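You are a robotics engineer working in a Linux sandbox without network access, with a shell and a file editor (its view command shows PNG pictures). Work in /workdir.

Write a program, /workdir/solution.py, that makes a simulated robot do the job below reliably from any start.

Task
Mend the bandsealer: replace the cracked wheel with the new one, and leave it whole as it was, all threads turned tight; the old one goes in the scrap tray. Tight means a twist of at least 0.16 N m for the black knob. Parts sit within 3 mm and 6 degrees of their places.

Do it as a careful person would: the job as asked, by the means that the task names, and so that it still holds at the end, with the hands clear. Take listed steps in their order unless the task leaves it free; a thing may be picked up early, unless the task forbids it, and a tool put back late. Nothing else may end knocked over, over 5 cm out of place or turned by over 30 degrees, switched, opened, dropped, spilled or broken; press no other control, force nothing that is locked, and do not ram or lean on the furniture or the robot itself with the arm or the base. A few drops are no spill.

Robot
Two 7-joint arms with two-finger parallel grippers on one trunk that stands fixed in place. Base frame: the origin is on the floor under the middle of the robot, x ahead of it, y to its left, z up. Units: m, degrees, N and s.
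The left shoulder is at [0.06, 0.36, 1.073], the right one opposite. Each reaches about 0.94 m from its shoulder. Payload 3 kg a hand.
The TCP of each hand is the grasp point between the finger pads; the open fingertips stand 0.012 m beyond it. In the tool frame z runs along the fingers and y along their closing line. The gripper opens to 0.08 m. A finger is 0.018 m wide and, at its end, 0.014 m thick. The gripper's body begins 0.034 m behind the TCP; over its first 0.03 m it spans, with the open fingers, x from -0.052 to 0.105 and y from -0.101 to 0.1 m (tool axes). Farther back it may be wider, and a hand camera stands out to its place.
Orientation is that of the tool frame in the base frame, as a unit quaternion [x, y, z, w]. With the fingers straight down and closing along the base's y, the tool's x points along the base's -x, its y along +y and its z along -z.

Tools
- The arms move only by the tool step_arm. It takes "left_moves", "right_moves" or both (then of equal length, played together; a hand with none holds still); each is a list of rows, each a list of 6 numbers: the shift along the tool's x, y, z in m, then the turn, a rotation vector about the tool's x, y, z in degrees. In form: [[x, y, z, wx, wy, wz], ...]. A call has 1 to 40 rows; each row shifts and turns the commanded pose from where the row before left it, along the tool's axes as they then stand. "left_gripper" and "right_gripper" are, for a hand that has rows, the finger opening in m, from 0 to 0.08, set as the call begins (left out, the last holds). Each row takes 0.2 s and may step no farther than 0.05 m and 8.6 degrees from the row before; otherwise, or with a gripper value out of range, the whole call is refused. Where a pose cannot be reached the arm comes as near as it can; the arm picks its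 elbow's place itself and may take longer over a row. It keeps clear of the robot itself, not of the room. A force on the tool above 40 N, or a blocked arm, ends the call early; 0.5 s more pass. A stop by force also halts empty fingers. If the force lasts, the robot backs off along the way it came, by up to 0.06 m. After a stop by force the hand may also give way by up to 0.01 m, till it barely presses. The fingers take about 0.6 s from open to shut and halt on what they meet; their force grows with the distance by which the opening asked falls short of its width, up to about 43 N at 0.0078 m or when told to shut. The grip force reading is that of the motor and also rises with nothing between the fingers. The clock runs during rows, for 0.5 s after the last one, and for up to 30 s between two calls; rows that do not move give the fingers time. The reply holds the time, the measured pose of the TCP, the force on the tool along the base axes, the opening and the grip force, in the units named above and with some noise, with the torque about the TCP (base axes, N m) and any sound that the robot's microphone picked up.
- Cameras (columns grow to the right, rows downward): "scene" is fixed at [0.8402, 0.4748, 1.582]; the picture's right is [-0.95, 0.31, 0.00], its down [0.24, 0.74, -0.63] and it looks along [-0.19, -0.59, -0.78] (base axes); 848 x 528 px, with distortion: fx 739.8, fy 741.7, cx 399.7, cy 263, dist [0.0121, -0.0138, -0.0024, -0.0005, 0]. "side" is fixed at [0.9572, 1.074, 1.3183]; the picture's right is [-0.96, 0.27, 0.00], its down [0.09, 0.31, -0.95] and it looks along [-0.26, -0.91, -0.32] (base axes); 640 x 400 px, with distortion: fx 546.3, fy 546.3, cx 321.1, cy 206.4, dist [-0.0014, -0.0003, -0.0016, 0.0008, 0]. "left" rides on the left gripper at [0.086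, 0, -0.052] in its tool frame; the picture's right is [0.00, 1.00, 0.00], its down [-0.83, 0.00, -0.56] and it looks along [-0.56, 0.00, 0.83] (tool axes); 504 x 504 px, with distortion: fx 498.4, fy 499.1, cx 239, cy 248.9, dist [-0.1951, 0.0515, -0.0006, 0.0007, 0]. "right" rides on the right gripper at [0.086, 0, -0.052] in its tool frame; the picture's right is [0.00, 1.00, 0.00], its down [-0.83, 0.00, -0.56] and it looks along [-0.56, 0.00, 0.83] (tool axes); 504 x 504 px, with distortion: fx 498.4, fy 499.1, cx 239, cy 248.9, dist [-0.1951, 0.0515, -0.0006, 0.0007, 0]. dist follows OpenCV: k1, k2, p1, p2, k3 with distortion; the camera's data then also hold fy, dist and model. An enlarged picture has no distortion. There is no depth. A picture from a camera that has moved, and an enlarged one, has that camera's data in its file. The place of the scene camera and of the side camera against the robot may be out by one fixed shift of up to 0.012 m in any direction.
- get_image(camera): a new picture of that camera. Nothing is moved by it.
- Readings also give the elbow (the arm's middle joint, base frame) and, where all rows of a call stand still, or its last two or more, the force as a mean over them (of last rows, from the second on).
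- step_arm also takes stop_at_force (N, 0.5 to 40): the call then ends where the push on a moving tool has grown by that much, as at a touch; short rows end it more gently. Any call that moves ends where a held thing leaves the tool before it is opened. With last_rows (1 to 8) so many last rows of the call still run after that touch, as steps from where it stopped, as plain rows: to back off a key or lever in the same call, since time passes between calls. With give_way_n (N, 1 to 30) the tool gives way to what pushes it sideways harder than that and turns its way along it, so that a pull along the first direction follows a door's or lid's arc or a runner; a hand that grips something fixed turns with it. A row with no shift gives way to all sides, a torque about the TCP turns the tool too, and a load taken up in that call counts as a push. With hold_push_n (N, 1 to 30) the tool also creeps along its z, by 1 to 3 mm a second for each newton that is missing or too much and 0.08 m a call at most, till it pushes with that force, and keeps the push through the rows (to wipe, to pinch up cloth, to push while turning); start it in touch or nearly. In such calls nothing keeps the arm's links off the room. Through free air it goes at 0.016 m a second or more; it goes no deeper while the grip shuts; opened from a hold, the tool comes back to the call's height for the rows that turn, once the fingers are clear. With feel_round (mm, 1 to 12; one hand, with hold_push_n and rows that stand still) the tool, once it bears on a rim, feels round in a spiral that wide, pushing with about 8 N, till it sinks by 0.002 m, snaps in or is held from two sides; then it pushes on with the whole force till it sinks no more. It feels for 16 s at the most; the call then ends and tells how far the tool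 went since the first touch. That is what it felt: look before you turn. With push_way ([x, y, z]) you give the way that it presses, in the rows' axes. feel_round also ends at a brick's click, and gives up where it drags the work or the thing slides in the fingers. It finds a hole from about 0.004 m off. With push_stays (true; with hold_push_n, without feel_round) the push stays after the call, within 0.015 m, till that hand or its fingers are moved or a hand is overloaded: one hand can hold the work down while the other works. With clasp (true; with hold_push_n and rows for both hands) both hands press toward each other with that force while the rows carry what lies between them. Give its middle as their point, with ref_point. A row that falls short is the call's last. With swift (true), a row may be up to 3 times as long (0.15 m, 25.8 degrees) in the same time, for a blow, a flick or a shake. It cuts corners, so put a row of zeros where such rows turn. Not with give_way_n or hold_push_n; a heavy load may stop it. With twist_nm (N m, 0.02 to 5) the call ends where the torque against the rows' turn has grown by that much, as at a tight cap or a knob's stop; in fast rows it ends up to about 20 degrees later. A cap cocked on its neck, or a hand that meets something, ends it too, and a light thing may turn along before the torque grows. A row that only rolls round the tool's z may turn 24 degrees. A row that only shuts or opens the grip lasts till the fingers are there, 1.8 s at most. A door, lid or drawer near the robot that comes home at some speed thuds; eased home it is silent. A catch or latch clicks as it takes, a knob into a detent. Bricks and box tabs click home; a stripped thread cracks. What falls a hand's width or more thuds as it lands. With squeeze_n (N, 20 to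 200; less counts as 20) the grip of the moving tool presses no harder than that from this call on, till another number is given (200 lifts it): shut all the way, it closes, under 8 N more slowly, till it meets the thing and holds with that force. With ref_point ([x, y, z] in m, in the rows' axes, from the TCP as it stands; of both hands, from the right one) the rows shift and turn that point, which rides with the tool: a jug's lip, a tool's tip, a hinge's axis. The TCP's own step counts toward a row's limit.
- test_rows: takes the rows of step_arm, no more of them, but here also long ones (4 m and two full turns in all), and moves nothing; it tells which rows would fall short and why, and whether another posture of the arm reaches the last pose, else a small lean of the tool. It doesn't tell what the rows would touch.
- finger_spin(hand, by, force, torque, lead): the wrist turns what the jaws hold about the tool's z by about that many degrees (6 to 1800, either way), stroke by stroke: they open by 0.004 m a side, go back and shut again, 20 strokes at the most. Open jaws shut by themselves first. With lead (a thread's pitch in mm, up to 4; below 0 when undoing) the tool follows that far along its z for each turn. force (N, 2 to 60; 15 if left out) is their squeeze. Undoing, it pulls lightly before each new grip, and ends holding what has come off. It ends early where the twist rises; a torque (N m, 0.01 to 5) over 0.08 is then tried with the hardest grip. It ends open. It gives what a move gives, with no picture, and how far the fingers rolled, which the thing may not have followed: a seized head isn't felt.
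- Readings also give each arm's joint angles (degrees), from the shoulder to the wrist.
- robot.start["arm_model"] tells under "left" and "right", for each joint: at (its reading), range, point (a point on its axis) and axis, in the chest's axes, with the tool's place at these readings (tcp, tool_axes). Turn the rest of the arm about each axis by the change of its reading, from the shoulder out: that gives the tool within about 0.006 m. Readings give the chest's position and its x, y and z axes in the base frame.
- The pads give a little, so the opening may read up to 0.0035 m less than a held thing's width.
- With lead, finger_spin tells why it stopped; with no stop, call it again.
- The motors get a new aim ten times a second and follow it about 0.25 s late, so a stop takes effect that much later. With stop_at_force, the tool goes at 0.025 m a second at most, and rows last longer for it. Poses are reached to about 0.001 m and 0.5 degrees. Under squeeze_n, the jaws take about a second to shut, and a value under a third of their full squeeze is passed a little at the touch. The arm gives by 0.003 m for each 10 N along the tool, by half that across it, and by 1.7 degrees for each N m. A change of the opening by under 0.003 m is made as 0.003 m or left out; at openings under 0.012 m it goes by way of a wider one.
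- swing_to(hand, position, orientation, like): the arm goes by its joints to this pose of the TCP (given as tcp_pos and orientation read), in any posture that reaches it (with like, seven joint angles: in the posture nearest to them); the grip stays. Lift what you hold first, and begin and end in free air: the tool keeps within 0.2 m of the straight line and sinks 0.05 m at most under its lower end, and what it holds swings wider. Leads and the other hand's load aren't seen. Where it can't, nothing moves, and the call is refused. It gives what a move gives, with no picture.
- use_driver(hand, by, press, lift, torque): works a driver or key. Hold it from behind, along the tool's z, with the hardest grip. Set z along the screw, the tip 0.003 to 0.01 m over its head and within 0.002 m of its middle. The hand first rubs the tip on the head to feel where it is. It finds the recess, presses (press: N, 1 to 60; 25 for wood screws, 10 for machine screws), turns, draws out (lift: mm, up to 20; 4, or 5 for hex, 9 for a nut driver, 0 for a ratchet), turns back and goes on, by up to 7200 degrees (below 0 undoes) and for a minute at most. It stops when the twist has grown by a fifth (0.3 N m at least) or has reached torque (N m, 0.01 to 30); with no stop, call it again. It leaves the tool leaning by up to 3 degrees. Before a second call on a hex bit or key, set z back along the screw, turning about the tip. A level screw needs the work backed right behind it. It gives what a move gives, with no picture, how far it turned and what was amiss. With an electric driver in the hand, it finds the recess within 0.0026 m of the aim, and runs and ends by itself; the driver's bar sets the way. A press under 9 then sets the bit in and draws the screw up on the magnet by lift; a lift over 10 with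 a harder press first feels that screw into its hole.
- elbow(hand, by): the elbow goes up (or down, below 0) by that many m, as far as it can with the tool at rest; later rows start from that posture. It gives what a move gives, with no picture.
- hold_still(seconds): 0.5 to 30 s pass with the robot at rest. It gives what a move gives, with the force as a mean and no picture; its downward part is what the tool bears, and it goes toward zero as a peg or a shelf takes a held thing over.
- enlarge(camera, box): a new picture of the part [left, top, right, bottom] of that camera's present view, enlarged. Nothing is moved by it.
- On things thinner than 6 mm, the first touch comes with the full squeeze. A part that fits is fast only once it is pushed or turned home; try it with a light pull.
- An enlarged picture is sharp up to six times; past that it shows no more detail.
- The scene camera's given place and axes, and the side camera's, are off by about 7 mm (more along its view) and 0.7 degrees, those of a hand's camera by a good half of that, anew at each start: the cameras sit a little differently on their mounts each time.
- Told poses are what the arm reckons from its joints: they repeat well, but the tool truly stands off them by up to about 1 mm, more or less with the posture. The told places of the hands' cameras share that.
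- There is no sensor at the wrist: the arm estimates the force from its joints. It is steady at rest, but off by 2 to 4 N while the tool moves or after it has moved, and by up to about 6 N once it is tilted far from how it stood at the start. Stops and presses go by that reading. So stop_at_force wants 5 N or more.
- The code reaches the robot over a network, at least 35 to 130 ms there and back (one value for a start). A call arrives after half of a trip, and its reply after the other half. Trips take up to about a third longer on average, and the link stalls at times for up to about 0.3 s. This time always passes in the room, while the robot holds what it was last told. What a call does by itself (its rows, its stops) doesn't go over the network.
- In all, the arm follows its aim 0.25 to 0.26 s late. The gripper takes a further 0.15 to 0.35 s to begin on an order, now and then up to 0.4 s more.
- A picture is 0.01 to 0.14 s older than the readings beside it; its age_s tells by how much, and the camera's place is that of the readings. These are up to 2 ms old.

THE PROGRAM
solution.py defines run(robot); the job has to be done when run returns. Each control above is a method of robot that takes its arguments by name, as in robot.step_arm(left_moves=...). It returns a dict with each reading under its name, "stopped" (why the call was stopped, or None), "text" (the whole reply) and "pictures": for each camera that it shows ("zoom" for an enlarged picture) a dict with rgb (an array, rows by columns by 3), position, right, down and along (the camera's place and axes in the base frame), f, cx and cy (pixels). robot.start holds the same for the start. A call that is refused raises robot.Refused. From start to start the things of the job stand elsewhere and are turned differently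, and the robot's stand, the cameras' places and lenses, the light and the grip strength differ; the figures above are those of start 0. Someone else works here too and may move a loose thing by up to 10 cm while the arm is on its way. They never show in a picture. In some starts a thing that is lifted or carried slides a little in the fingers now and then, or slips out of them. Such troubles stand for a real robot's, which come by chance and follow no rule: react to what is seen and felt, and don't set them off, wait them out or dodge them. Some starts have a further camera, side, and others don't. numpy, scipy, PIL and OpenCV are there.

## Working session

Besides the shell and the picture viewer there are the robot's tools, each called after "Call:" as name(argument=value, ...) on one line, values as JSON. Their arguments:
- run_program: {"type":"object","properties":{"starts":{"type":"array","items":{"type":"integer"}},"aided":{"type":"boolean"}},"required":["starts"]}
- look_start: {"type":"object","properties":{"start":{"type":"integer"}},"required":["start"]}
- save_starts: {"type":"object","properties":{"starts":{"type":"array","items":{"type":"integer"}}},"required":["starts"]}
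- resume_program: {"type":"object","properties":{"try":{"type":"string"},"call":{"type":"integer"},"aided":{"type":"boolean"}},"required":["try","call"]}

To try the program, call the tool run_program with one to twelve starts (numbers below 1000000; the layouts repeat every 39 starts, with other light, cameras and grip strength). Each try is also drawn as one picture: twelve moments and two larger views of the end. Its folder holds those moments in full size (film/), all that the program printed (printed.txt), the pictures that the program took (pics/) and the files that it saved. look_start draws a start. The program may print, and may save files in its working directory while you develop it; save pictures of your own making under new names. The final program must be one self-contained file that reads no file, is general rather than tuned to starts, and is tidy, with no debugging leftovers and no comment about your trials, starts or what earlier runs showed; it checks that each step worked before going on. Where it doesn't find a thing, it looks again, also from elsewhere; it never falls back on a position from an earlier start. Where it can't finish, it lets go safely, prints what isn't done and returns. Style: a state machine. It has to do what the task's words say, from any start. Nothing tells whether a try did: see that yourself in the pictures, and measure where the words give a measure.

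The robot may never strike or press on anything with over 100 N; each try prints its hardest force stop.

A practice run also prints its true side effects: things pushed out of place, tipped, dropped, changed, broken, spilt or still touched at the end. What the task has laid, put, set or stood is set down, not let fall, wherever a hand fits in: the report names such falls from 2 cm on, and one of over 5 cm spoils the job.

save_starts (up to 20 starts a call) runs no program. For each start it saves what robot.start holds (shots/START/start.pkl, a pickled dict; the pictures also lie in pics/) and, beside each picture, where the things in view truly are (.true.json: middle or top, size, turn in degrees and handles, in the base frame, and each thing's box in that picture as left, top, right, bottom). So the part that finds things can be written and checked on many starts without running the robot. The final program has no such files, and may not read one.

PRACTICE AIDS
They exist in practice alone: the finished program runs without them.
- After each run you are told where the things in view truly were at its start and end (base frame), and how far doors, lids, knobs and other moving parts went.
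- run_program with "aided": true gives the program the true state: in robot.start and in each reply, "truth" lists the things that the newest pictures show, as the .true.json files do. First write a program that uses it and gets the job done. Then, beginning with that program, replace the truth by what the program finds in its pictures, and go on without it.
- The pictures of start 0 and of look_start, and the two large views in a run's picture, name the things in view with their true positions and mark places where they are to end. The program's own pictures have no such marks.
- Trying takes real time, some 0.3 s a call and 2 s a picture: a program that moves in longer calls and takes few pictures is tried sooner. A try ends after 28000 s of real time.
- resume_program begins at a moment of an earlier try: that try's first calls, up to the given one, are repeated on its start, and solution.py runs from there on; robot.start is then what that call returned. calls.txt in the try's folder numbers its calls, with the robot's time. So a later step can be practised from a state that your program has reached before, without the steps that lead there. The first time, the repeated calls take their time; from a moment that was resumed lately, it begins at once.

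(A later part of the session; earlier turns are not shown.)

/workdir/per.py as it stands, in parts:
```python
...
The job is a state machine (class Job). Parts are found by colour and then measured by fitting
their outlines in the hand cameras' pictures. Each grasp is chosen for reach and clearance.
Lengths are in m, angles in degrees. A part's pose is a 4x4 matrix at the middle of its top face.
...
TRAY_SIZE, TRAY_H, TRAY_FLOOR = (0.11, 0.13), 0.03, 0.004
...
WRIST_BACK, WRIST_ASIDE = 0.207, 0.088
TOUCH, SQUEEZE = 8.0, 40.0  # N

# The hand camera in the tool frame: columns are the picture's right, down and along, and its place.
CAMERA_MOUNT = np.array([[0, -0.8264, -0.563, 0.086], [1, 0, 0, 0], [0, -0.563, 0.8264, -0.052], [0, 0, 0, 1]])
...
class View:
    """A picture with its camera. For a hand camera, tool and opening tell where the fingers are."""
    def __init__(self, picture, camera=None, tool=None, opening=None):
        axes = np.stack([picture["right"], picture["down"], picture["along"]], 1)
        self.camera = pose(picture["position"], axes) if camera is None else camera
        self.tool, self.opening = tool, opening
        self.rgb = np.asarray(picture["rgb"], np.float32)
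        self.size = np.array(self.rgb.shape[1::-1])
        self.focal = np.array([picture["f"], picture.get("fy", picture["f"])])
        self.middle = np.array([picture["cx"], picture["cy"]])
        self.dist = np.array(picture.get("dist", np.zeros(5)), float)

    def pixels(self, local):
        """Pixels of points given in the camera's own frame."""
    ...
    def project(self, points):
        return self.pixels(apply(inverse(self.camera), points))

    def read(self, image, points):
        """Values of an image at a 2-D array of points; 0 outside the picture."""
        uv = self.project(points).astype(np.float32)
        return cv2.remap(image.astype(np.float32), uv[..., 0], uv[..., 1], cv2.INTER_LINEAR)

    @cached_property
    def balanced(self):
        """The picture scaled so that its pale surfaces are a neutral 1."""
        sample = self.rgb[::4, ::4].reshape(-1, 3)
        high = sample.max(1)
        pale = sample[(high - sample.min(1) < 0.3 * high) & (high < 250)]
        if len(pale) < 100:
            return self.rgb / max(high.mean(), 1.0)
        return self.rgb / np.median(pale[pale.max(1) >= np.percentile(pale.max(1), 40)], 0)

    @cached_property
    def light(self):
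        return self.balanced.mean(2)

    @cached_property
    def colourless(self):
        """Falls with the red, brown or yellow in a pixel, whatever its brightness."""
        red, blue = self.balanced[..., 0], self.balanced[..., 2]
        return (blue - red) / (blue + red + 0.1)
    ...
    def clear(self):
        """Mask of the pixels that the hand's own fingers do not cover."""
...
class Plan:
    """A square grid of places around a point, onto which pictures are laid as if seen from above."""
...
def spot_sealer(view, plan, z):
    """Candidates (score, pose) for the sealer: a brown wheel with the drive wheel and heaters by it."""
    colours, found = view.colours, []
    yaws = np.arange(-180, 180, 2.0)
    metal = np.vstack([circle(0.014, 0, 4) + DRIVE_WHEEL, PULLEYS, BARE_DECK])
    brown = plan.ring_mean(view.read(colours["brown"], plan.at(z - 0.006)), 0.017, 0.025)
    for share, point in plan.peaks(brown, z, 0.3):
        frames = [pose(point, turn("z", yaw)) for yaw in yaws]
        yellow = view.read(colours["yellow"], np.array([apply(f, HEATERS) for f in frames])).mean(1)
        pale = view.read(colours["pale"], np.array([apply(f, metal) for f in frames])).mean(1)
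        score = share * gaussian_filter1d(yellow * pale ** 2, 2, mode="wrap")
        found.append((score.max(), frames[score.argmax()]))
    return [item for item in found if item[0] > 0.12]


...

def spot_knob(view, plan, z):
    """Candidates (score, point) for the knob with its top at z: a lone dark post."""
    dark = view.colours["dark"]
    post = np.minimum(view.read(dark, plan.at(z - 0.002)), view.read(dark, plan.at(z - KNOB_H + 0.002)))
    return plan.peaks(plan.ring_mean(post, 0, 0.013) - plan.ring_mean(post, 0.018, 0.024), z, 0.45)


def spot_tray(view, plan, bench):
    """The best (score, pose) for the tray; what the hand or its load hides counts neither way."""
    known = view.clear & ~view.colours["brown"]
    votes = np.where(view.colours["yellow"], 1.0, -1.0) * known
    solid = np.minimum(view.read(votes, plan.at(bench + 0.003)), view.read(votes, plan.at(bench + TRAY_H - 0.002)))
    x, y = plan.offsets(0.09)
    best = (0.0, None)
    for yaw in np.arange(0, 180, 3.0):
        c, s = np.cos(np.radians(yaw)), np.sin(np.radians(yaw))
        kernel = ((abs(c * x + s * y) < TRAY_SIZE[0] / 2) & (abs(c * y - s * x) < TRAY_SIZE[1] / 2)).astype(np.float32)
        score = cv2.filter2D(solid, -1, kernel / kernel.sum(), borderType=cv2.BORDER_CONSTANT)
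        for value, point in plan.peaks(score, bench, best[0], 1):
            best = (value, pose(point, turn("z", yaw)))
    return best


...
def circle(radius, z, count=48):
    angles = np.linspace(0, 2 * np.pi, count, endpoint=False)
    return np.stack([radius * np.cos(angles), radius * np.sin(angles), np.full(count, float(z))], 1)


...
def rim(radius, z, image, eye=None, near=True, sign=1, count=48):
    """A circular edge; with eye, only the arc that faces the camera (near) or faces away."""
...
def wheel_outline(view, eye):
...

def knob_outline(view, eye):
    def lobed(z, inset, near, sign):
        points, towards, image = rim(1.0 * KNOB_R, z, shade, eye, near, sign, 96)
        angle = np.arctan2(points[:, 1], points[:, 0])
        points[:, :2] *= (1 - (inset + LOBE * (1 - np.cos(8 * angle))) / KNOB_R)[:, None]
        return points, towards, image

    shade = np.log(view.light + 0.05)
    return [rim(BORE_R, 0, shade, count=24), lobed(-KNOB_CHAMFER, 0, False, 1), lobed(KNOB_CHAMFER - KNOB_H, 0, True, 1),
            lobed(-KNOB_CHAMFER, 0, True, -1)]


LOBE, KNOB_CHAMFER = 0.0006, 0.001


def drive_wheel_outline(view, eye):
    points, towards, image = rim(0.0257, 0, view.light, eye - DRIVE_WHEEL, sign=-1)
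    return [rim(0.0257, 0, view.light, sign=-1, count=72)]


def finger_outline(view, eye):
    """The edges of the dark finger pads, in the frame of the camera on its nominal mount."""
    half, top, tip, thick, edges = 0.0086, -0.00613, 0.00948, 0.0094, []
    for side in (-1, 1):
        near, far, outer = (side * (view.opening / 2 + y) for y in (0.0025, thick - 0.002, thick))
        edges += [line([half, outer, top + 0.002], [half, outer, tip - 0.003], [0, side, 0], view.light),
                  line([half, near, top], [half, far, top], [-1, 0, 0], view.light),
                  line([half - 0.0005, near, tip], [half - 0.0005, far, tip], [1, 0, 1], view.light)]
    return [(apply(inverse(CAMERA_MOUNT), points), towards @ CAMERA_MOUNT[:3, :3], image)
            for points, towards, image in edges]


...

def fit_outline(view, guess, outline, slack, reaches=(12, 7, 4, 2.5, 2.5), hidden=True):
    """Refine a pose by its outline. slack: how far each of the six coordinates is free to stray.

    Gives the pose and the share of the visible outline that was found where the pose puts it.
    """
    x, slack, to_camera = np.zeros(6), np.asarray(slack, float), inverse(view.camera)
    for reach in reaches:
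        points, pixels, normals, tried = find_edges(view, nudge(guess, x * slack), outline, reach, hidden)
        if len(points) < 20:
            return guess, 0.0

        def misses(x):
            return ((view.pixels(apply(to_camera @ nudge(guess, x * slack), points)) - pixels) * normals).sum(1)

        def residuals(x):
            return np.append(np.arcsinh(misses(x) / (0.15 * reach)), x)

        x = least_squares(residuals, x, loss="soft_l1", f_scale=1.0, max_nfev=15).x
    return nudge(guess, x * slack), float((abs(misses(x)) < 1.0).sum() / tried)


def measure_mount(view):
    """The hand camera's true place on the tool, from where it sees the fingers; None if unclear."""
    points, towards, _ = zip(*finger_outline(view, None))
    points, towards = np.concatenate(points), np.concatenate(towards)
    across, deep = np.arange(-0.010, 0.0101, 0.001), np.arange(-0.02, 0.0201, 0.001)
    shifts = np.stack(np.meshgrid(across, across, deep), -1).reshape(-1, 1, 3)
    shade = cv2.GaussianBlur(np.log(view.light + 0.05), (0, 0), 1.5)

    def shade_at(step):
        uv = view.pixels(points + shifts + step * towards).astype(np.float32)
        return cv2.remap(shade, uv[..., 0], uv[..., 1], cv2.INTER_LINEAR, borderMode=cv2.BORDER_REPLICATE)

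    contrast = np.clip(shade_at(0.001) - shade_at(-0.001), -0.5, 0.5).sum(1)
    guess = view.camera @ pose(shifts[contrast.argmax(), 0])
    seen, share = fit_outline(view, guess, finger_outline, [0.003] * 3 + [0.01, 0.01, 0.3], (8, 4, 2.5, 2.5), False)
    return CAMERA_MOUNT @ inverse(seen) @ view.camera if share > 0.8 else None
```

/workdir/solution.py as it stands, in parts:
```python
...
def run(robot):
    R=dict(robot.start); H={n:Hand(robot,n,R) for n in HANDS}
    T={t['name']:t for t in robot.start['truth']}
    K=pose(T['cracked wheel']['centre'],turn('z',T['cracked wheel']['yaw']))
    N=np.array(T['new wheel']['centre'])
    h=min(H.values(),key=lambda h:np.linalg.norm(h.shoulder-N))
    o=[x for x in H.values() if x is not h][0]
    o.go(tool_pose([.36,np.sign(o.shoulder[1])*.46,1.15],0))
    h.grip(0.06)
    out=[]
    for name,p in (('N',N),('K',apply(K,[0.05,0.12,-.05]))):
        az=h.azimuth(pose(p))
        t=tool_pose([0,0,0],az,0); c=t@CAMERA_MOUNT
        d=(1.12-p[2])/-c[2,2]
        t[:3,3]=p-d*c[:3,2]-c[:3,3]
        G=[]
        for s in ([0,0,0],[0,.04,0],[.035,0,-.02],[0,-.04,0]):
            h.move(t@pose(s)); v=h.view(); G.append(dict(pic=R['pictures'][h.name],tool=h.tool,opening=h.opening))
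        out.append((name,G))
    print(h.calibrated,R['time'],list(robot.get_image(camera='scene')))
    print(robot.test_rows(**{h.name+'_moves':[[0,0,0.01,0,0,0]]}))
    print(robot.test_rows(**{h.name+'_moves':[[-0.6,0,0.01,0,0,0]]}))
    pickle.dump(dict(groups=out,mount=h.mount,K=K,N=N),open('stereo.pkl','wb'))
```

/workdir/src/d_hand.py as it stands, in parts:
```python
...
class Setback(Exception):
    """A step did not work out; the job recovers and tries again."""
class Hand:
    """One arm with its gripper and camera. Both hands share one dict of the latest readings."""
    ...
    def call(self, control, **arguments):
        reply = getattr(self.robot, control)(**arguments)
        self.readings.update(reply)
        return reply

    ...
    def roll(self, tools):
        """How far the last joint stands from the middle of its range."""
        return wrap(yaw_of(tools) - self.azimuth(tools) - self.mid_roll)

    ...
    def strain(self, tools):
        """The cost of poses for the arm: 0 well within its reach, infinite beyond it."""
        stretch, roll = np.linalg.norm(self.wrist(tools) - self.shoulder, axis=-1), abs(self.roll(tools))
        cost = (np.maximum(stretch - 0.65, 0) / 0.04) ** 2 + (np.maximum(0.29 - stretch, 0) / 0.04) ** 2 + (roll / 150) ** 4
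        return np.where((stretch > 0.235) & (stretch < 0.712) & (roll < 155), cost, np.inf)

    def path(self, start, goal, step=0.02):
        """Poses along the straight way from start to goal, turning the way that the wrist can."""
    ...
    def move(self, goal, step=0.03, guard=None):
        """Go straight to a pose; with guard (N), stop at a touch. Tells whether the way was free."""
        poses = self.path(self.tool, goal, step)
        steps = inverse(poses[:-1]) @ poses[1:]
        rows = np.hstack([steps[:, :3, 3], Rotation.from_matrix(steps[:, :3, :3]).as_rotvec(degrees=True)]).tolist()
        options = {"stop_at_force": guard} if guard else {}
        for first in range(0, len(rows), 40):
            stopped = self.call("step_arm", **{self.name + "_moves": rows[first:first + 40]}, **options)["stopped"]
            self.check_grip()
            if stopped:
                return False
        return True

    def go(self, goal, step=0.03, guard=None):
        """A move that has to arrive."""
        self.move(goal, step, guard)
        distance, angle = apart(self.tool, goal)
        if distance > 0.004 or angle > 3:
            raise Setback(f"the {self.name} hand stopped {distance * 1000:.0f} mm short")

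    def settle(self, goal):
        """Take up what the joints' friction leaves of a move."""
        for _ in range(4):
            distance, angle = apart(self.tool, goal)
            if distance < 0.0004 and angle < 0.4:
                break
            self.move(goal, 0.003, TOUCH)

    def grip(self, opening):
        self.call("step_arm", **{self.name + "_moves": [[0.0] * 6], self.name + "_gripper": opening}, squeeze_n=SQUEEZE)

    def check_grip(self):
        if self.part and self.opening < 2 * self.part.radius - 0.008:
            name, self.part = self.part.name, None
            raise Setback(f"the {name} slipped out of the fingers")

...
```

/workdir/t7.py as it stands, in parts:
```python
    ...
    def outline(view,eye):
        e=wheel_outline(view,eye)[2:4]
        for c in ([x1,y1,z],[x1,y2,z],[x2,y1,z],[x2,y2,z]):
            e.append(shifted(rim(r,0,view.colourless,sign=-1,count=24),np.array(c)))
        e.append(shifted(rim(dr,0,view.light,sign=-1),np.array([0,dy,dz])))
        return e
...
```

```bash
cd /workdir; cat > src/a_head.py <<'E'
"""Mend the band sealer: swap its cracked pressure wheel for the new one.

The job is a state machine (class Job). Parts are spotted by colour and then measured by fitting
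their outlines in the hand cameras' pictures. What stands around is mapped by stereo, and each
grip is chosen for reach and clearance. Lengths are in m, angles in degrees, forces in N.
A pose is a 4x4 matrix; a part's pose lies at the middle of its top face.
"""
from collections import Counter
from dataclasses import dataclass
from enum import Enum, auto
from functools import cached_property
from typing import Callable

import cv2
import numpy as np
from scipy.ndimage import gaussian_filter1d, map_coordinates
from scipy.optimize import least_squares
from scipy.spatial.transform import Rotation, Slerp

UP = np.array([0.0, 0.0, 1.0])

# The parts.
WHEEL_R, WHEEL_H, HUB_R, HUB_H, HOLE_HALF = 0.026, 0.024, 0.016, 0.001, 0.0063
KNOB_R, KNOB_H, KNOB_LOBE, KNOB_CHAMFER, BORE_R = 0.0148, 0.020, 0.0006, 0.0011, 0.0041
TRAY_HALF, TRAY_H, TRAY_WALL = np.array([0.055, 0.065]), 0.03, 0.004
THREAD_PITCH = 1.25  # mm
TIGHT = 0.25  # N m, with a margin over the 0.16 that the job asks

# The sealer's frame: on the shaft, level with the seated wheel's top; y points to the drive wheel.
DECK_Z, BENCH_Z, STUD_TOP = -0.030, -0.096, 0.013
DRIVE_WHEEL, DRIVE_WHEEL_R = np.array([0.0, 0.0539, -0.001]), 0.0259
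PULLEYS, PULLEY_R = np.array([[x, y, -0.0072] for x in (-0.0656, -0.1373) for y in (0.0126, 0.0406)]), 0.0114
HEATERS = np.array([[x, y, -0.010] for x in (-0.09, -0.11) for y in (0.013, 0.041)])
BARE_DECK = np.array([[x, y, DECK_Z] for x in (-0.08, -0.12) for y in (-0.025, 0.085)])
DECK_BOX = (-0.153, 0.088, -0.038, 0.102, DECK_Z)  # x from, x to, y from, y to, top
SEALER_BOXES = [DECK_BOX, (-0.15, -0.052, -0.001, 0.054, -0.006), (0.043, 0.067, -0.05, -0.038, -0.045),
                (-0.175, 0.11, 0.018, 0.046, -0.088)]
SEALER_POSTS = [(DRIVE_WHEEL, DRIVE_WHEEL_R), (DRIVE_WHEEL + 0.006 * UP, 0.005), (STUD_TOP * UP, 0.008)]
KNOB_REST = np.array([0.064, 0.078, DECK_Z])
WHEEL_RESTS = np.array([[0.056, -0.004, DECK_Z], [0.058, 0.012, DECK_Z]])

# The robot. The camera mount's columns are the picture's right, down and along, and its place.
CAMERA_MOUNT = np.array([[0, -0.8264, -0.563, 0.086], [1, 0, 0, 0], [0, -0.563, 0.8264, -0.052], [0, 0, 0, 1]])
WRIST_BACK, WRIST_ASIDE = 0.207, 0.088  # from the TCP to the wrist's middle
HAND_BOXES = [(-0.033, 0.033, -0.103, 0.103, -0.11, -0.034), (-0.053, 0.108, -0.026, 0.026, -0.09, -0.031)]
FINGER_BOXES = [(-0.010, 0.010, 0.0, 0.014, -0.005, 0.012), (-0.011, 0.011, 0.0, 0.027, -0.034, -0.005)]
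FRONT = np.array([0.42, 0.0])  # the free space before the robot, from which a hand looks around
USUAL_BENCH = 0.74  # the height at which the search begins; the real one is measured
OVERLOOK, HOVER = 0.36, 0.06  # the TCP's height over the bench to look around, and off a part to measure it
TOUCH, SQUEEZE = 8.0, 40.0


# ------------------------------------------------------------------------------------------ poses

def pose(position, rotation=np.eye(3)):
    matrix = np.eye(4)
    matrix[:3, :3], matrix[:3, 3] = rotation, position
    return matrix


def turn(axis, angle):
    return Rotation.from_euler(axis, angle, degrees=True).as_matrix()


def yawed(angle, position=(0, 0, 0)):
    return pose(position, turn("z", angle))


def nudge(matrix, x):
    """The pose shifted by x[:3] and turned by the rotation vector x[3:], along its own axes."""
    return matrix @ pose(x[:3], Rotation.from_rotvec(x[3:], degrees=True).as_matrix())


def raised(matrix, height):
    return pose(height * UP) @ matrix


def backed(tool, distance=HOVER):
    return tool @ pose(-distance * UP)


def apply(matrix, points):
    return np.asarray(points) @ matrix[:3, :3].T + matrix[:3, 3]


def inverse(matrix):
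    return np.linalg.inv(matrix)


def unit(vectors):
    return vectors / np.linalg.norm(vectors, axis=-1, keepdims=True)


def yaw_of(matrix):
    """Heading of a pose, read from its y axis, which stays level when a tool leans."""
    return np.degrees(np.arctan2(-matrix[..., 0, 1], matrix[..., 1, 1]))


def tilt_of(matrix):
    return np.degrees(np.arccos(np.clip(matrix[2, 2], -1, 1)))


def levelled(matrix):
    return yawed(yaw_of(matrix), matrix[:3, 3])


def wrap(angle, period=360.0):
    return (angle + period / 2) % period - period / 2


def tool_pose(position, yaw, lean=0.0):
    """Fingers down, the camera facing along yaw; a positive lean tips the fingers that way too."""
    return pose(position, turn("z", yaw) @ turn("y", 180 - lean))


def apart(a, b):
    """Distance and angle between two poses."""
    angle = Rotation.from_matrix(a[:3, :3].T @ b[:3, :3]).magnitude()
    return np.linalg.norm(a[:3, 3] - b[:3, 3]), np.degrees(angle)


LEANS, YAWS = np.array([-50, -40, -30, -20, -10, 0, 10, 20, 30, 40]), np.arange(0, 360, 10)
GRIPS = np.array([[tool_pose([0, 0, 0], yaw, lean) for yaw in YAWS] for lean in LEANS])
E
python3 - <<'E'
s=open('/workdir/src/b_view.py').read()
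s=s.replace('''        self.camera = pose(picture["position"], axes) if camera is None else camera
''','''        self.told = pose(picture["position"], axes)
        self.camera = self.told if camera is None else camera
''')
s=s.replace('''    def read(self, image, points):''','''    def rays(self, step):
        """The line of sight of every step-th pixel in the camera's own frame, at a depth of 1."""
        uv = np.dstack(np.meshgrid(*(np.arange(0.0, n, step) for n in self.size)))
        lens = np.array([[self.focal[0], 0, self.middle[0]], [0, self.focal[1], self.middle[1]], [0, 0, 1]])
        xy = cv2.undistortPoints(uv.reshape(-1, 1, 2), lens, self.dist).reshape(uv.shape)
        return np.dstack([xy, np.ones(uv.shape[:2])])

    def read(self, image, points):''')
s=s.replace('''    @cached_property
    def colourless(self):''','''    @cached_property
    def shade(self):
        return np.log(self.light + 0.05)

    @cached_property
    def colourless(self):''')
s=s.replace('''    @cached_property
    def colours(self):''','''    @cached_property
    def detail(self):
        """Edges of brightness and of hue at an even contrast, and as a third layer the clear mask."""
        logs = np.log(self.balanced + 0.1)
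        layers = np.dstack([logs.mean(2), 2 * (logs[..., 0] - logs[..., 1])])
        band = cv2.GaussianBlur(layers, (0, 0), 1.2) - cv2.GaussianBlur(layers, (0, 0), 4)
        band /= np.sqrt(cv2.GaussianBlur((band ** 2).sum(2), (0, 0), 4) + 0.005 ** 2)[..., None]
        return np.dstack([band, cv2.erode(self.clear.astype(np.uint8), np.ones((13, 13)))]).astype(np.float32)

    @cached_property
    def colours(self):''')
s=s.replace("frames = [pose(point, turn(\"z\", yaw)) for yaw in yaws]","frames = [yawed(yaw, point) for yaw in yaws]")
s=s.replace("return [item for item in found if item[0] > 0.12]","return [item for item in found if item[0] > 0.1]")
s=s.replace("def spot_knob(view, plan, z):","def spot_knob(view, plan, z, colour):").replace('dark = view.colours["dark"]','dark = view.colours[colour]')
s=s.replace("< TRAY_SIZE[0] / 2)","< TRAY_HALF[0])").replace("< TRAY_SIZE[1] / 2)","< TRAY_HALF[1])").replace('best = (value, pose(point, turn("z", yaw)))','best = (value, yawed(yaw, point))')
s+='''

def stereo_points(views):
    """Points on the edges that several views, taken a few cm apart, agree on (a plane sweep)."""
    first, step = views[0], 0.07
    rays, wanted, nearness = first.rays(2), first.detail[::2, ::2], np.arange(0.7, 7.5, step)
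    costs = np.zeros((len(nearness), *rays.shape[:2]), np.float32)
    for view in views[1:]:
        offset = inverse(view.told) @ first.told
        turned = rays @ offset[:3, :3].T
        for cost, near in zip(costs, nearness):
            seen = cv2.remap(view.detail, view.pixels(turned + near * offset[:3, 3]).astype(np.float32), None, cv2.INTER_LINEAR)
            cost += cv2.blur(np.where(seen[..., 2] > 0.99, ((seen - wanted)[..., :2] ** 2).sum(2), 1), (5, 5)) / (len(views) - 1)
    best = np.clip(costs.argmin(0), 1, len(nearness) - 2)
    before, at, after = (np.take_along_axis(costs, best[None] + i, 0)[0] for i in (-1, 0, 1))
    rival = np.where(abs(np.arange(len(nearness))[:, None, None] - best) > 3, costs, np.inf).min(0)
    sure = np.where((at < 0.4 * rival) & (rival > 0.25) & (wanted[..., 2] > 0), best, -99).astype(np.int16)
    sure = cv2.filterSpeckles(sure, -99, 25, 1)[0] >= 0
    near = nearness[best] + step * np.clip(0.5 * (before - after) / (before - 2 * at + after + 1e-9), -0.5, 0.5)
    return apply(first.camera, (rays / near[..., None])[sure])
'''
open('/workdir/src/b_view.py','w').write(s)

s=open('/workdir/src/c_fit.py').read()
a=s.index('def knob_outline');b=s.index('def finger_outline')
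s=s[:a]+'''def knob_outline(view, eye):
    def lobed(z, inset, near, sign):
        points, towards, image = rim(KNOB_R, z, view.shade, eye, near, sign, 96)
        angle = np.arctan2(points[:, 1], points[:, 0])
        points[:, :2] *= 1 - (inset + KNOB_LOBE * (1 - np.cos(8 * angle)))[:, None] / KNOB_R
        return points, towards, image

    return [rim(BORE_R, 0, view.shade, count=32), lobed(0, KNOB_CHAMFER, True, -1),
            lobed(-KNOB_CHAMFER, 0, False, 1), lobed(KNOB_CHAMFER - KNOB_H, 0, True, 1)]


def sealer_outline(view, eye):
    """The tyre of the wheel on the shaft, and the tops of the drive wheel and the pulleys."""
    discs = [(DRIVE_WHEEL, rim(DRIVE_WHEEL_R, 0, view.light, sign=-1))]
    discs += [(middle, rim(PULLEY_R, 0, view.colourless, sign=-1, count=24)) for middle in PULLEYS]
    return wheel_outline(view, eye)[2:4] + [(points + middle, towards, image) for middle, (points, towards, image) in discs]


'''+s[b:]
s=s.replace('''def fit_outline(view, guess, outline, slack, reaches=(12, 7, 4, 2.5, 2.5), hidden=True):
    """Refine a pose by its outline. slack: how far each of the six coordinates is free to stray.
''','''def fit_outline(view, guess, outline, slack, reaches=(0.004, 0.002, 0.001, 0.0005, 0.0005), hidden=True):
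    """Refine a pose by its outline. slack: how far each of the six coordinates is free to stray.
''')
s=s.replace('''    for reach in reaches:
        points,''','''    scale = view.focal[0] / max(apart(view.camera, guess)[0], 0.11)
    for reach in np.clip(scale * np.array(reaches), 2.5, 16):
        points,''')
s=s.replace("(8, 4, 2.5, 2.5), False)","(0.002, 0.001, 0.0005, 0.0005), False)")
s=s.replace("shade = cv2.GaussianBlur(np.log(view.light + 0.05), (0, 0), 1.5)","shade = cv2.GaussianBlur(view.shade, (0, 0), 1.5)")
s+='''

@dataclass
class Part:
    """A loose part: what it looks like, how it is gripped, and where it was last seen."""
    name: str
    colour: str
    spot: Callable
    outline: Callable
    radius: float
    height: float
    symmetry: int  # it looks the same when turned by this angle
    depth: float  # the TCP grips it this far under its top
    pose: np.ndarray = None

    @property
    def opening(self):
        return 2 * self.radius + 0.015

    def measure(self, view, guess, shift=0.003, tilt=1.0):
        """The part's pose near a guess, however it is turned, and the share of its outline found."""
        starts = [guess @ yawed(self.symmetry * third / 3) for third in (0, 1, -1)]
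        slack = [shift] * 3 + [tilt, tilt, self.symmetry / 6]
        found, share = max((fit_outline(view, start, self.outline, slack) for start in starts), key=lambda fit: fit[1])
        turned = yaw_of(inverse(guess) @ found)
        return found @ yawed(wrap(turned, self.symmetry) - turned), share

    def detect(self, view, plan, floors):
        """Poses at which a picture shows the part standing on one of these floors, the best first."""
        spots = [point for floor in floors for _, point in self.spot(view, plan, floor + self.height, self.colour)]
        fits = [(*self.measure(view, pose(point), 0.005), point) for point in spots]
        return [found for found, share, point in sorted(fits, key=lambda fit: -fit[1])
                if share > 0.5 and abs(found[2, 3] - point[2]) < 0.012]
'''
open('/workdir/src/c_fit.py','w').write(s)
E
cat > src/e_room.py <<'E'


# -------------------------------------------------------------------------------------- clearance

def box_skin(box, spacing):
    """Points spread over the faces of a box (x from, x to, y from, y to, z from, z to)."""
    low, high = np.reshape(box, (3, 2)).T
    axes = [np.linspace(a, b, 2 + int((b - a) / spacing)) for a, b in zip(low, high)]
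    points = np.stack(np.meshgrid(*axes), -1).reshape(-1, 3)
    return points[((points == low) | (points == high)).any(1)]


def hand_skin(opening):
    finger = np.vstack([box_skin(box, 0.008) for box in FINGER_BOXES]) + [0, opening / 2, 0]
    return np.vstack([finger, finger * [1, -1, 1], *(box_skin(box, 0.013) for box in HAND_BOXES)])


class Room:
    """Heights of all that stands on the bench, on a grid in the sealer's frame."""
    CELL, HALF, LEVELS = 0.002, 0.55, 190

    def __init__(self):
        self.points = np.zeros((0, 3))  # what stereo has shown, in the base frame
        self.grid = Plan((0, 0), self.HALF, self.CELL).at(0.0)
        self.to_sealer, self.distance = None, None

    def cells(self, points):
        """Grid indices (level, row, column) of points in the sealer's frame."""
        index = np.rint((points - [-self.HALF, -self.HALF, BENCH_Z]) / self.CELL).astype(int)
        return tuple(np.clip(index[..., axis], 0, size - 1) for axis, size in ((2, self.LEVELS), (1, len(self.grid)), (0, len(self.grid))))

    def strange_things(self):
        """Heights of what stereo has shown beside the sealer, taller than any loose part."""
        x, y, z = (points := apply(self.to_sealer, self.points)).T
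        beside = np.maximum.reduce([DECK_BOX[0] - x, x - DECK_BOX[1], DECK_BOX[2] - y, y - DECK_BOX[3]]) > 0.025
        points = points[beside & (z > BENCH_Z + 0.042) & (np.maximum(abs(x), abs(y)) < self.HALF)]
        heights = np.full(self.grid.shape[:2], BENCH_Z, np.float32)
        np.maximum.at(heights, self.cells(points)[1:], points[:, 2] + 0.006)
        heights = cv2.morphologyEx(heights, cv2.MORPH_CLOSE, np.ones((21, 21)))
        return cv2.dilate(heights, cv2.getStructuringElement(cv2.MORPH_ELLIPSE, (5, 5)))

    def update(self, sealer, tray, parts):
        """Work out the distance to the nearest thing. Height over a thing counts threefold."""
        self.to_sealer = inverse(sealer)
        heights, x, y = self.strange_things(), self.grid[..., 0], self.grid[..., 1]
        solids = [((x >= x0) & (x <= x1) & (y >= y0) & (y <= y1), top) for x0, x1, y0, y1, top in SEALER_BOXES]
        posts = SEALER_POSTS + [(apply(self.to_sealer, part.pose[:3, 3]), part.radius) for part in parts]
        solids += [(np.hypot(x - top[0], y - top[1]) <= radius, top[2]) for top, radius in posts]
        if tray is not None:
            outside = (abs(apply(inverse(tray) @ sealer, self.grid)[..., :2]) - TRAY_HALF).max(2)
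            solids.append(((outside < 0.002) & (outside > -TRAY_WALL - 0.002), BENCH_Z + TRAY_H))
        for mask, top in solids:
            heights[mask] = np.maximum(heights[mask], top)
        self.distance, below = np.zeros((self.LEVELS, *heights.shape), np.uint8), 0
        for level in range(1, self.LEVELS):
            free = (heights < BENCH_Z + level * self.CELL).astype(np.uint8)
            below = np.minimum(cv2.distanceTransform(free, cv2.DIST_L2, 5), below + 3)
            self.distance[level] = np.minimum(below * self.CELL * 1000, 255)

    def gap(self, points):
        return self.distance[self.cells(apply(self.to_sealer, points))] / 1000

    def in_sight(self, eyes, point):
        return self.gap(np.linspace(eyes, point + 0.006 * UP, 120)).min(0) > 0

    def clearance(self, hand, tools, skin):
        """For a list of tool poses, the least gap of the skin's points, the wrist and the forearm."""
        points = skin @ tools[:, :3, :3].transpose(0, 2, 1) + tools[:, None, :3, 3]
        wrist = hand.wrist(tools)
        arm = [tools[:, :3, 3] - back * tools[:, :3, 2] for back in (0.13, 0.17, 0.21)]
        arm += [wrist + along * unit(hand.shoulder - wrist) for along in (0.0, 0.06, 0.12)]
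        return np.minimum(self.gap(points).min(1), self.gap(np.array(arm)).min(0) - 0.062)

    def cost(self, hand, tools, skin):
        """The cost of tool poses at which a part is taken or left, with the way in and out."""
        shape, tools = tools.shape[:-2], tools.reshape(-1, 4, 4)
        lifted = tools.copy()
        lifted[:, 2, 3] = np.maximum(tools[:, 2, 3], 0.05 - self.to_sealer[2, 3])
        cost = np.max([hand.strain(poses) for poses in (tools, backed(tools), lifted)], 0)
        fit = np.isfinite(cost)
        gap = np.min([self.clearance(hand, backed(tools[fit], back), skin) for back in (0, 0.015, 0.035, HOVER)], 0)
        cost[fit] += np.where(gap > 0.003, (np.maximum(0.02 - gap, 0) / 0.008) ** 2, np.inf)
        return cost.reshape(shape)
E
cat > src/f_job.py <<'E'


# ---------------------------------------------------------------------------- looking and handling

class Worker:
    """Knows where things are, and can look for, take and put down the loose parts."""

    def __init__(self, robot):
        readings = dict(robot.start)
        self.robot, self.room = robot, Room()
        self.hands = [Hand(robot, name, readings) for name in ("left", "right")]
        self.hand = self.fitter = None  # the hand in use, and the one that works at the shaft
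        self.sealer = self.tray = None
        self.knob = Part("knob", "dark", spot_knob, knob_outline, KNOB_R, KNOB_H, 45, 0.005)
        self.old = Part("cracked wheel", "brown", spot_wheel, wheel_outline, WHEEL_R, WHEEL_H, 90, 0.002)
        self.new = Part("new wheel", "red", spot_wheel, wheel_outline, WHEEL_R, WHEEL_H, 90, 0.002)

    @property
    def bench(self):
        return USUAL_BENCH if self.sealer is None else self.sealer[2, 3] + BENCH_Z

    @property
    def floors(self):
        return self.bench, self.sealer[2, 3] + DECK_Z

    def map_room(self, without=None):
        parts = [part for part in (self.knob, self.old, self.new)
                 if part is not without and part is not self.hand.part and part.pose is not None]
        self.room.update(self.sealer, self.tray, parts)

    def use(self, hand):
        """Work with this hand from now on; the other one waits at its own side."""
        if hand is not self.hand:
            self.hand = self.hand or next(other for other in self.hands if other is not hand)
            self.park()
            self.hand = hand

    def park(self):
        self.travel(tool_pose(self.hand.shoulder + [0.3, 0.1 * np.sign(self.hand.shoulder[1]), 0.08], 0))

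    def travel(self, goal):
        """Go to a pose in free air, rising on the way as far as the things in between require."""
        hand, start = self.hand, self.hand.tool
        if self.sealer is None:
            return hand.go(goal)
        self.map_room()
        skin = hand_skin(hand.opening)
        if hand.part:
            skin = np.vstack([skin, apply(hand.held, np.vstack([circle(hand.part.radius * share, -hand.part.height) for share in (0.3, 0.7, 1)]))])
        for height in np.arange(min(start[2, 3], goal[2, 3]), self.bench + OVERLOOK + 0.06, 0.01):
            first, last = (raised(end, max(height - end[2, 3], 0)) for end in (start, goal))
            if self.room.clearance(hand, raised(hand.path(first, last, 0.01), -0.008), skin).min() > 0.012:
                for corner in (first, last, goal):
                    if apart(hand.tool, corner) > (0.002, 0) or corner is last:
                        hand.go(corner)
                return None
        raise Setback("there is no clear way")

    def overlook(self, point, attempt=0):
        """A picture of a place from high up; further attempts look from other sides."""
        hand, tools = self.hand, GRIPS[abs(LEANS) <= 20].reshape(-1, 4, 4).copy()
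        cameras = tools @ hand.mount
        length = (self.bench + OVERLOOK + cameras[:, 2, 3] - point[2]) / -cameras[:, 2, 2]
        eyes = point - length[:, None] * cameras[:, :3, 2]
        tools[:, :3, 3] = eyes - cameras[:, :3, 3]
        side = np.degrees(np.arctan2(*(point[:2] - FRONT)[::-1])) + (0, 50, -50)[attempt % 3]
        cost = hand.strain(tools) + (wrap(yaw_of(tools) - side) / 40) ** 2 + ((length - 0.45) / 0.15) ** 2
        cost += (np.linalg.norm(tools[:, :2, 3] - FRONT, axis=1) / 0.3) ** 4
        if self.sealer is not None:
            self.map_room()
            cost += 3 * ~self.room.in_sight(eyes, point)
        if not hand.part:
            hand.open(0.06)
        self.travel(tools[cost.argmin()])
        return hand.view()

    def scan(self, view):
        """Add what a view shows to the map, with two more pictures from close by."""
        views, inward = [view], np.append(unit(self.hand.shoulder[:2] - view.tool[:2, 3]), 0)
        for shift in (0.04 * np.cross(UP, inward) + 0.01 * UP, 0.025 * UP - 0.035 * unit(view.tool[:3, 0] * [-1, -1, 0])):
            self.hand.move(pose(shift) @ view.tool)
            views.append(self.hand.view())
        self.room.points = np.vstack([self.room.points, stereo_points(views)])

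    def leads(self, last, spot):
        """Places worth a look: the last known one, what the fixed cameras suggest, the whole bench."""
        if last is not None:
            yield last[:3, 3]
        middle = FRONT + [0.2, 0] if self.sealer is None else self.sealer[:2, 3]
        cameras = [name for name in ("scene", "side") if name in self.robot.start["pictures"]]
        views = [View(self.robot.get_image(camera=name)["pictures"][name]) for name in cameras]
        spots = [item for view in views for item in spot(view, Plan(middle, 0.6, 0.003))]
        for _, point in sorted(spots, key=lambda item: -item[0])[:4]:
            yield point
        for x, y in ((0, 0), (0, 0.25), (0, -0.25), (0.22, 0.12), (0.22, -0.12), (-0.22, 0.12), (-0.22, -0.12)):
            yield np.append(middle + [x, y], self.bench)

    def find_sealer(self):
        def spot(view, plan):
            return [(score, frame[:3, 3]) for score, frame in spot_sealer(view, plan, USUAL_BENCH - BENCH_Z)]

        for attempt, point in enumerate(self.leads(None, spot)):
            self.use(self.handiest(point))
            view = self.overlook(point, attempt)
            for _, guess in spot_sealer(view, Plan(point, 0.3), USUAL_BENCH - BENCH_Z):
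                found, share = fit_outline(view, guess, sealer_outline, [0.01] * 3 + [0.3, 0.3, 5], (0.008, 0.005, 0.003, 0.001, 0.001))
                if share > 0.55:
                    return levelled(found)
        raise Setback("the sealer is not to be seen")

    def handiest(self, point):
        return min(self.hands, key=lambda hand: abs(np.linalg.norm(point[:2] - hand.shoulder[:2]) - 0.52))

    def find(self, part):
        def spot(view, plan):
            return [item for floor in self.floors for item in part.spot(view, plan, floor + part.height, part.colour)]

        last, part.pose = part.pose, None
        for attempt, point in enumerate(self.leads(last, spot)):
            view = self.overlook(point, attempt)
            found = part.detect(view, Plan(point, 0.3), self.floors)
            if found:
                self.scan(view)
                self.map_room()
            for candidate in found:
                if self.room.in_sight(view.camera[:3, 3], candidate[:3, 3]):
                    part.pose = levelled(candidate)
                    return
        raise Setback(f"the {part.name} is not to be seen")

    def find_tray(self):
        def spot(view, plan):
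            score, frame = spot_tray(view, plan, self.bench)
            return [(score, frame[:3, 3])] if score > 0 else []

        for attempt, point in enumerate(self.leads(self.tray, spot)):
            view = self.overlook(point, attempt)
            score, frame = spot_tray(view, Plan(point, 0.3), self.bench)
            if score > 0.6:
                self.tray = frame
                if not self.hand.part:
                    self.scan(view)
                return
        raise Setback("the scrap tray is not to be seen")

    def refine(self, part):
        """Measure a part from close by. Tells whether it is about where it was thought to be."""
        view, expected = self.hand.view(), part.pose
        found, share = part.measure(view, expected)
        if share < 0.6:
            floor = expected[2, 3] - part.height
            found = next(iter(part.detect(view, Plan(expected[:2, 3], 0.12), [floor])), None)
        if found is None:
            return None
        part.pose = levelled(found)
        distance, angle = apart(expected, part.pose)
        return distance < 0.008 and (angle < 8 or part is self.knob)

    def grip_costs(self, hand, part, place):
        """The cost of each grip (by lean and yaw) on a part that lies at a place."""
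        self.map_room(without=part)
        return self.room.cost(hand, backed(place, part.depth) @ GRIPS, hand_skin(part.opening))

    def take(self, part, choose):
        """Grip a part. choose() gives the hand and the tool's pose for the part as it lies now."""
        for _ in range(4):
            hand, tool = choose()
            offset = tool[:3, 3] - part.pose[:3, 3]
            self.use(hand)
            if not hand.calibrated:
                self.overlook(part.pose[:3, 3])
            hand.open(part.opening)
            self.travel(backed(tool))
            there = self.refine(part)
            if there:
                break
            if there is None:
                self.find(part)
        else:
            raise Setback(f"the {part.name} does not stay in one place")
        tool[:3, 3] = part.pose[:3, 3] + offset
        hand.go(backed(tool, 0.03))
        hand.go(tool, 0.005, TOUCH)
        hand.settle(tool)

    def close(self, part):
        hand = self.hand
        hand.grip(0.0)
        if abs(hand.opening - 2 * part.radius) > 0.004:
            raise Setback(f"the fingers did not close on the {part.name}")
        hand.part, hand.held = part, inverse(hand.tool) @ part.pose

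    def gauge(self):
        """Measure how the part sits in the fingers."""
        hand = self.hand
        found, share = hand.part.measure(hand.view(), hand.tool @ hand.held, 0.002, 3.0)
        if share > 0.5:
            hand.held = inverse(hand.tool) @ found
        return share > 0.5

    def carry(self, places, step, height):
        """Bring the held part to a height over the best of some places, turned by a multiple of step."""
        hand = self.hand
        goals = np.array([place @ yawed(angle) for place in places for angle in range(0, 360, step)])
        tools = goals @ inverse(hand.held)
        self.map_room()
        cost = self.room.cost(hand, tools, hand_skin(hand.part.opening)) + ((hand.roll(tools) - hand.roll(hand.tool)) / 120) ** 2
        if not np.isfinite(cost.min()):
            raise Setback(f"there is no room to put the {hand.part.name} down")
        self.travel(raised(tools[cost.argmin()], height))
        self.gauge()
        return goals[cost.argmin()]

    def lower(self, goal):
        """Let the held part down to a pose, feeling for what is under it."""
        hand = self.hand
        tool = goal @ inverse(hand.held)
        hand.go(raised(tool, 0.035))
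        hand.move(raised(tool, 0.006), 0.005, TOUCH) and hand.move(raised(tool, -0.001), 0.002, TOUCH)
        if hand.tool[2, 3] > tool[2, 3] + 0.008:
            raise Setback(f"something is in the {hand.part.name}'s way")

    def release(self):
        hand, part = self.hand, self.hand.part
        part.pose, hand.part = levelled(hand.tool @ hand.held), None
        hand.open(part.opening)
        hand.go(backed(hand.tool))


# ---------------------------------------------------------------------------------------- the job

class State(Enum):
    SURVEY = auto()
    UNSCREW = auto()
    PARK_KNOB = auto()
    TAKE_OLD = auto()
    SCRAP_OLD = auto()
    TAKE_NEW = auto()
    REST_NEW = auto()
    FIT_NEW = auto()
    TAKE_KNOB = auto()
    START_KNOB = auto()
    TIGHTEN = auto()
    CHECK = auto()
    DONE = auto()


class Job(Worker):
    """Each state is the method of the same name, which gives the next state or raises a Setback."""

    def __init__(self, robot):
        super().__init__(robot)
        self.state, self.visits, self.shaft, self.rest = State.SURVEY, Counter(), None, None

    def run(self):
        while self.state is not State.DONE:
            self.visits[self.state] += 1
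            if self.visits[self.state] > 2:
                print("not done", self.state)
                return
            try:
                self.state = getattr(self, self.state.name.lower())()
            except Setback as setback:
                print(f"{self.state.name}: {setback}")
                return

    def survey(self):
        self.sealer = self.find_sealer()
        self.fitter = self.handiest(self.sealer[:3, 3])
        self.use(self.fitter)
        self.old.pose, self.knob.pose = self.sealer, raised(self.sealer, KNOB_H)
        self.scan(self.overlook(apply(self.sealer, [0, 0.12, DECK_Z])))
        self.find(self.new)
        self.find_tray()
        self.hand.open(0.06)
        self.travel(backed(self.over_shaft(0), 0.11))
        found, share = fit_outline(self.hand.view(), self.sealer, sealer_outline, [0.005] * 3 + [0.3, 0.3, 2])
        if share < 0.55 or not self.hand.calibrated:
            raise Setback("the sealer could not be measured")
        self.sealer = levelled(found)
        self.old.pose, self.knob.pose = self.sealer, raised(self.sealer, KNOB_H)
        return State.UNSCREW

    def over_shaft(self, height):
        """The tool upright on the shaft's axis, with its camera on the side away from the drive wheel."""
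        return self.sealer @ tool_pose(height * UP, 90)

    def straddle_knob(self):
        """Centre the open fingers on the knob on its stud."""
        hand, knob = self.hand, self.knob
        tool = self.over_shaft(0)
        tool[:3, 3] = knob.pose[:3, 3] - knob.depth * UP
        hand.go(tool, 0.005, TOUCH)
        found, share = knob.measure(hand.view(), knob.pose, 0.0015, 0.5)
        if share > 0.5:
            knob.pose = levelled(found)
        tool[:3, 3] = knob.pose[:3, 3] - knob.depth * UP
        hand.settle(tool)

    def spin(self, by, **options):
        """Turn the knob along its thread. Gives the reason why that ended early, if it did."""
        hand = self.hand
        self.straddle_knob()
        height = hand.tool[2, 3]
        reply = hand.call("finger_spin", hand=hand.name, by=by, force=25, lead=np.sign(by) * THREAD_PITCH, **options)
        self.knob.pose = raised(self.knob.pose, hand.tool[2, 3] - height)
        return reply["stopped"]

    def approach_knob(self):
        self.use(self.fitter)
        self.hand.open(self.knob.opening)
        self.travel(backed(self.over_shaft(self.knob.pose[2, 3] - self.sealer[2, 3] - self.knob.depth), 0.04))
        if not self.refine(self.knob):
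            raise Setback("the knob is not on its stud")

    def unscrew(self):
        hand = self.fitter
        self.approach_knob()
        for _ in range(12):
            self.spin(-360)
            if hand.opening < 2 * KNOB_R + 0.003:
                self.close(self.knob)
                hand.go(raised(hand.tool, 0.02), 0.005, TOUCH)
                return State.PARK_KNOB
        raise Setback("the knob does not come off")

    def park_knob(self):
        self.lower(self.carry([self.sealer @ pose(KNOB_REST + KNOB_H * UP)], 10, 0.04))
        self.release()
        self.refine(self.knob)
        return State.TAKE_OLD

    def best_grip(self, part, options):
        """The cheapest (hand, tool pose) from a list of (hand, costs by lean and yaw); None if none will do."""
        hand, costs = min(options, key=lambda option: option[1].min())
        costs = costs + (LEANS[:, None] / 20) ** 2
        if np.isfinite(costs.min()):
            return hand, backed(part.pose, part.depth) @ GRIPS[np.unravel_index(costs.argmin(), costs.shape)]
        return None

    def tray_places(self):
        return [self.tray @ pose([x, y, TRAY_WALL + WHEEL_H]) for x, y in ((0, 0), (0, 0.015), (0, -0.015), (0.008, 0), (-0.008, 0))]

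    def take_old(self):
        def choose():
            hand = self.fitter
            there = self.grip_costs(hand, self.old, self.tray_places()[0]).min(1, keepdims=True)
            return self.best_grip(self.old, [(hand, self.grip_costs(hand, self.old, self.old.pose) + there + (wrap(YAWS + yaw_of(inverse(self.sealer) @ self.old.pose) - 90) / 45) ** 2)])

        hand = self.fitter
        self.take(self.old, choose)
        found, share = self.old.measure(hand.view(), self.old.pose, 0.001, 0.5)
        self.shaft = levelled(found) if share > 0.5 else self.old.pose
        self.close(self.old)
        hand.go(raised(hand.tool, WHEEL_H + STUD_TOP + 0.012), 0.005, 25)
        return State.SCRAP_OLD

    def scrap_old(self):
        for _ in range(4):
            goal = self.carry(self.tray_places(), 10, 0.1)
            score, tray = spot_tray(self.hand.view(), Plan(self.tray[:2, 3], 0.2), self.bench)
            if score < 0.15:
                self.find_tray()
                continue
            moved, self.tray = apart(tray, self.tray)[0], tray
            if moved < 0.01:
                break
        self.lower(goal)
        self.release()
        self.refine(self.old)
        return State.TAKE_NEW

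    def rests(self, part):
        """Places to leave a wheel: on the deck, or on the bench between it and the sealer."""
        corners = apply(self.sealer, [[x, y, BENCH_Z] for x in DECK_BOX[:2] for y in DECK_BOX[2:4]])
        foot = np.append(part.pose[:2, 3], self.bench)
        feet = np.vstack([apply(self.sealer, WHEEL_RESTS), *(np.linspace(foot, corner, 4, endpoint=False)[1:] for corner in corners)])
        self.map_room(without=part)
        return [yawed(yaw_of(self.shaft), foot + part.height * UP) for foot in feet
                if self.room.gap(foot + circle(part.radius, 0.012)).min() > 0.006]

    def fitting_costs(self, place):
        """The cost of each grip on the new wheel at a place, if the fitter takes it straight to the shaft."""
        turned = wrap(YAWS + yaw_of(inverse(self.sealer) @ self.shaft) - 90)
        at_shaft = self.grip_costs(self.fitter, self.new, self.shaft) + (turned / 45) ** 2
        at_shaft[(LEANS < -20) | (LEANS > 10)] = at_shaft[:, abs(turned) > 50] = np.inf
        quarters = [np.roll(at_shaft, shift, 1) for shift in range(0, len(YAWS), len(YAWS) // 4)]
        return self.grip_costs(self.fitter, self.new, place) + np.min(quarters, 0)

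    def take_new(self):
        def choose():
            self.rest = None
            direct = self.fitting_costs(self.new.pose)
            if direct.min() < 7:
                return self.best_grip(self.new, [(self.fitter, direct)])
            rests = [(rest, self.fitting_costs(rest).min()) for rest in self.rests(self.new)]
            options = []
            for hand in self.hands:
                here = self.grip_costs(hand, self.new, self.new.pose)
                if np.isfinite(here.min()):
                    for rest, then in rests:
                        options.append((hand, here + then + self.grip_costs(hand, self.new, rest).min(1, keepdims=True), rest))
            hand, costs, self.rest = min(options, key=lambda option: option[1].min())
            return self.best_grip(self.new, [(hand, costs)])

        self.take(self.new, choose)
        self.close(self.new)
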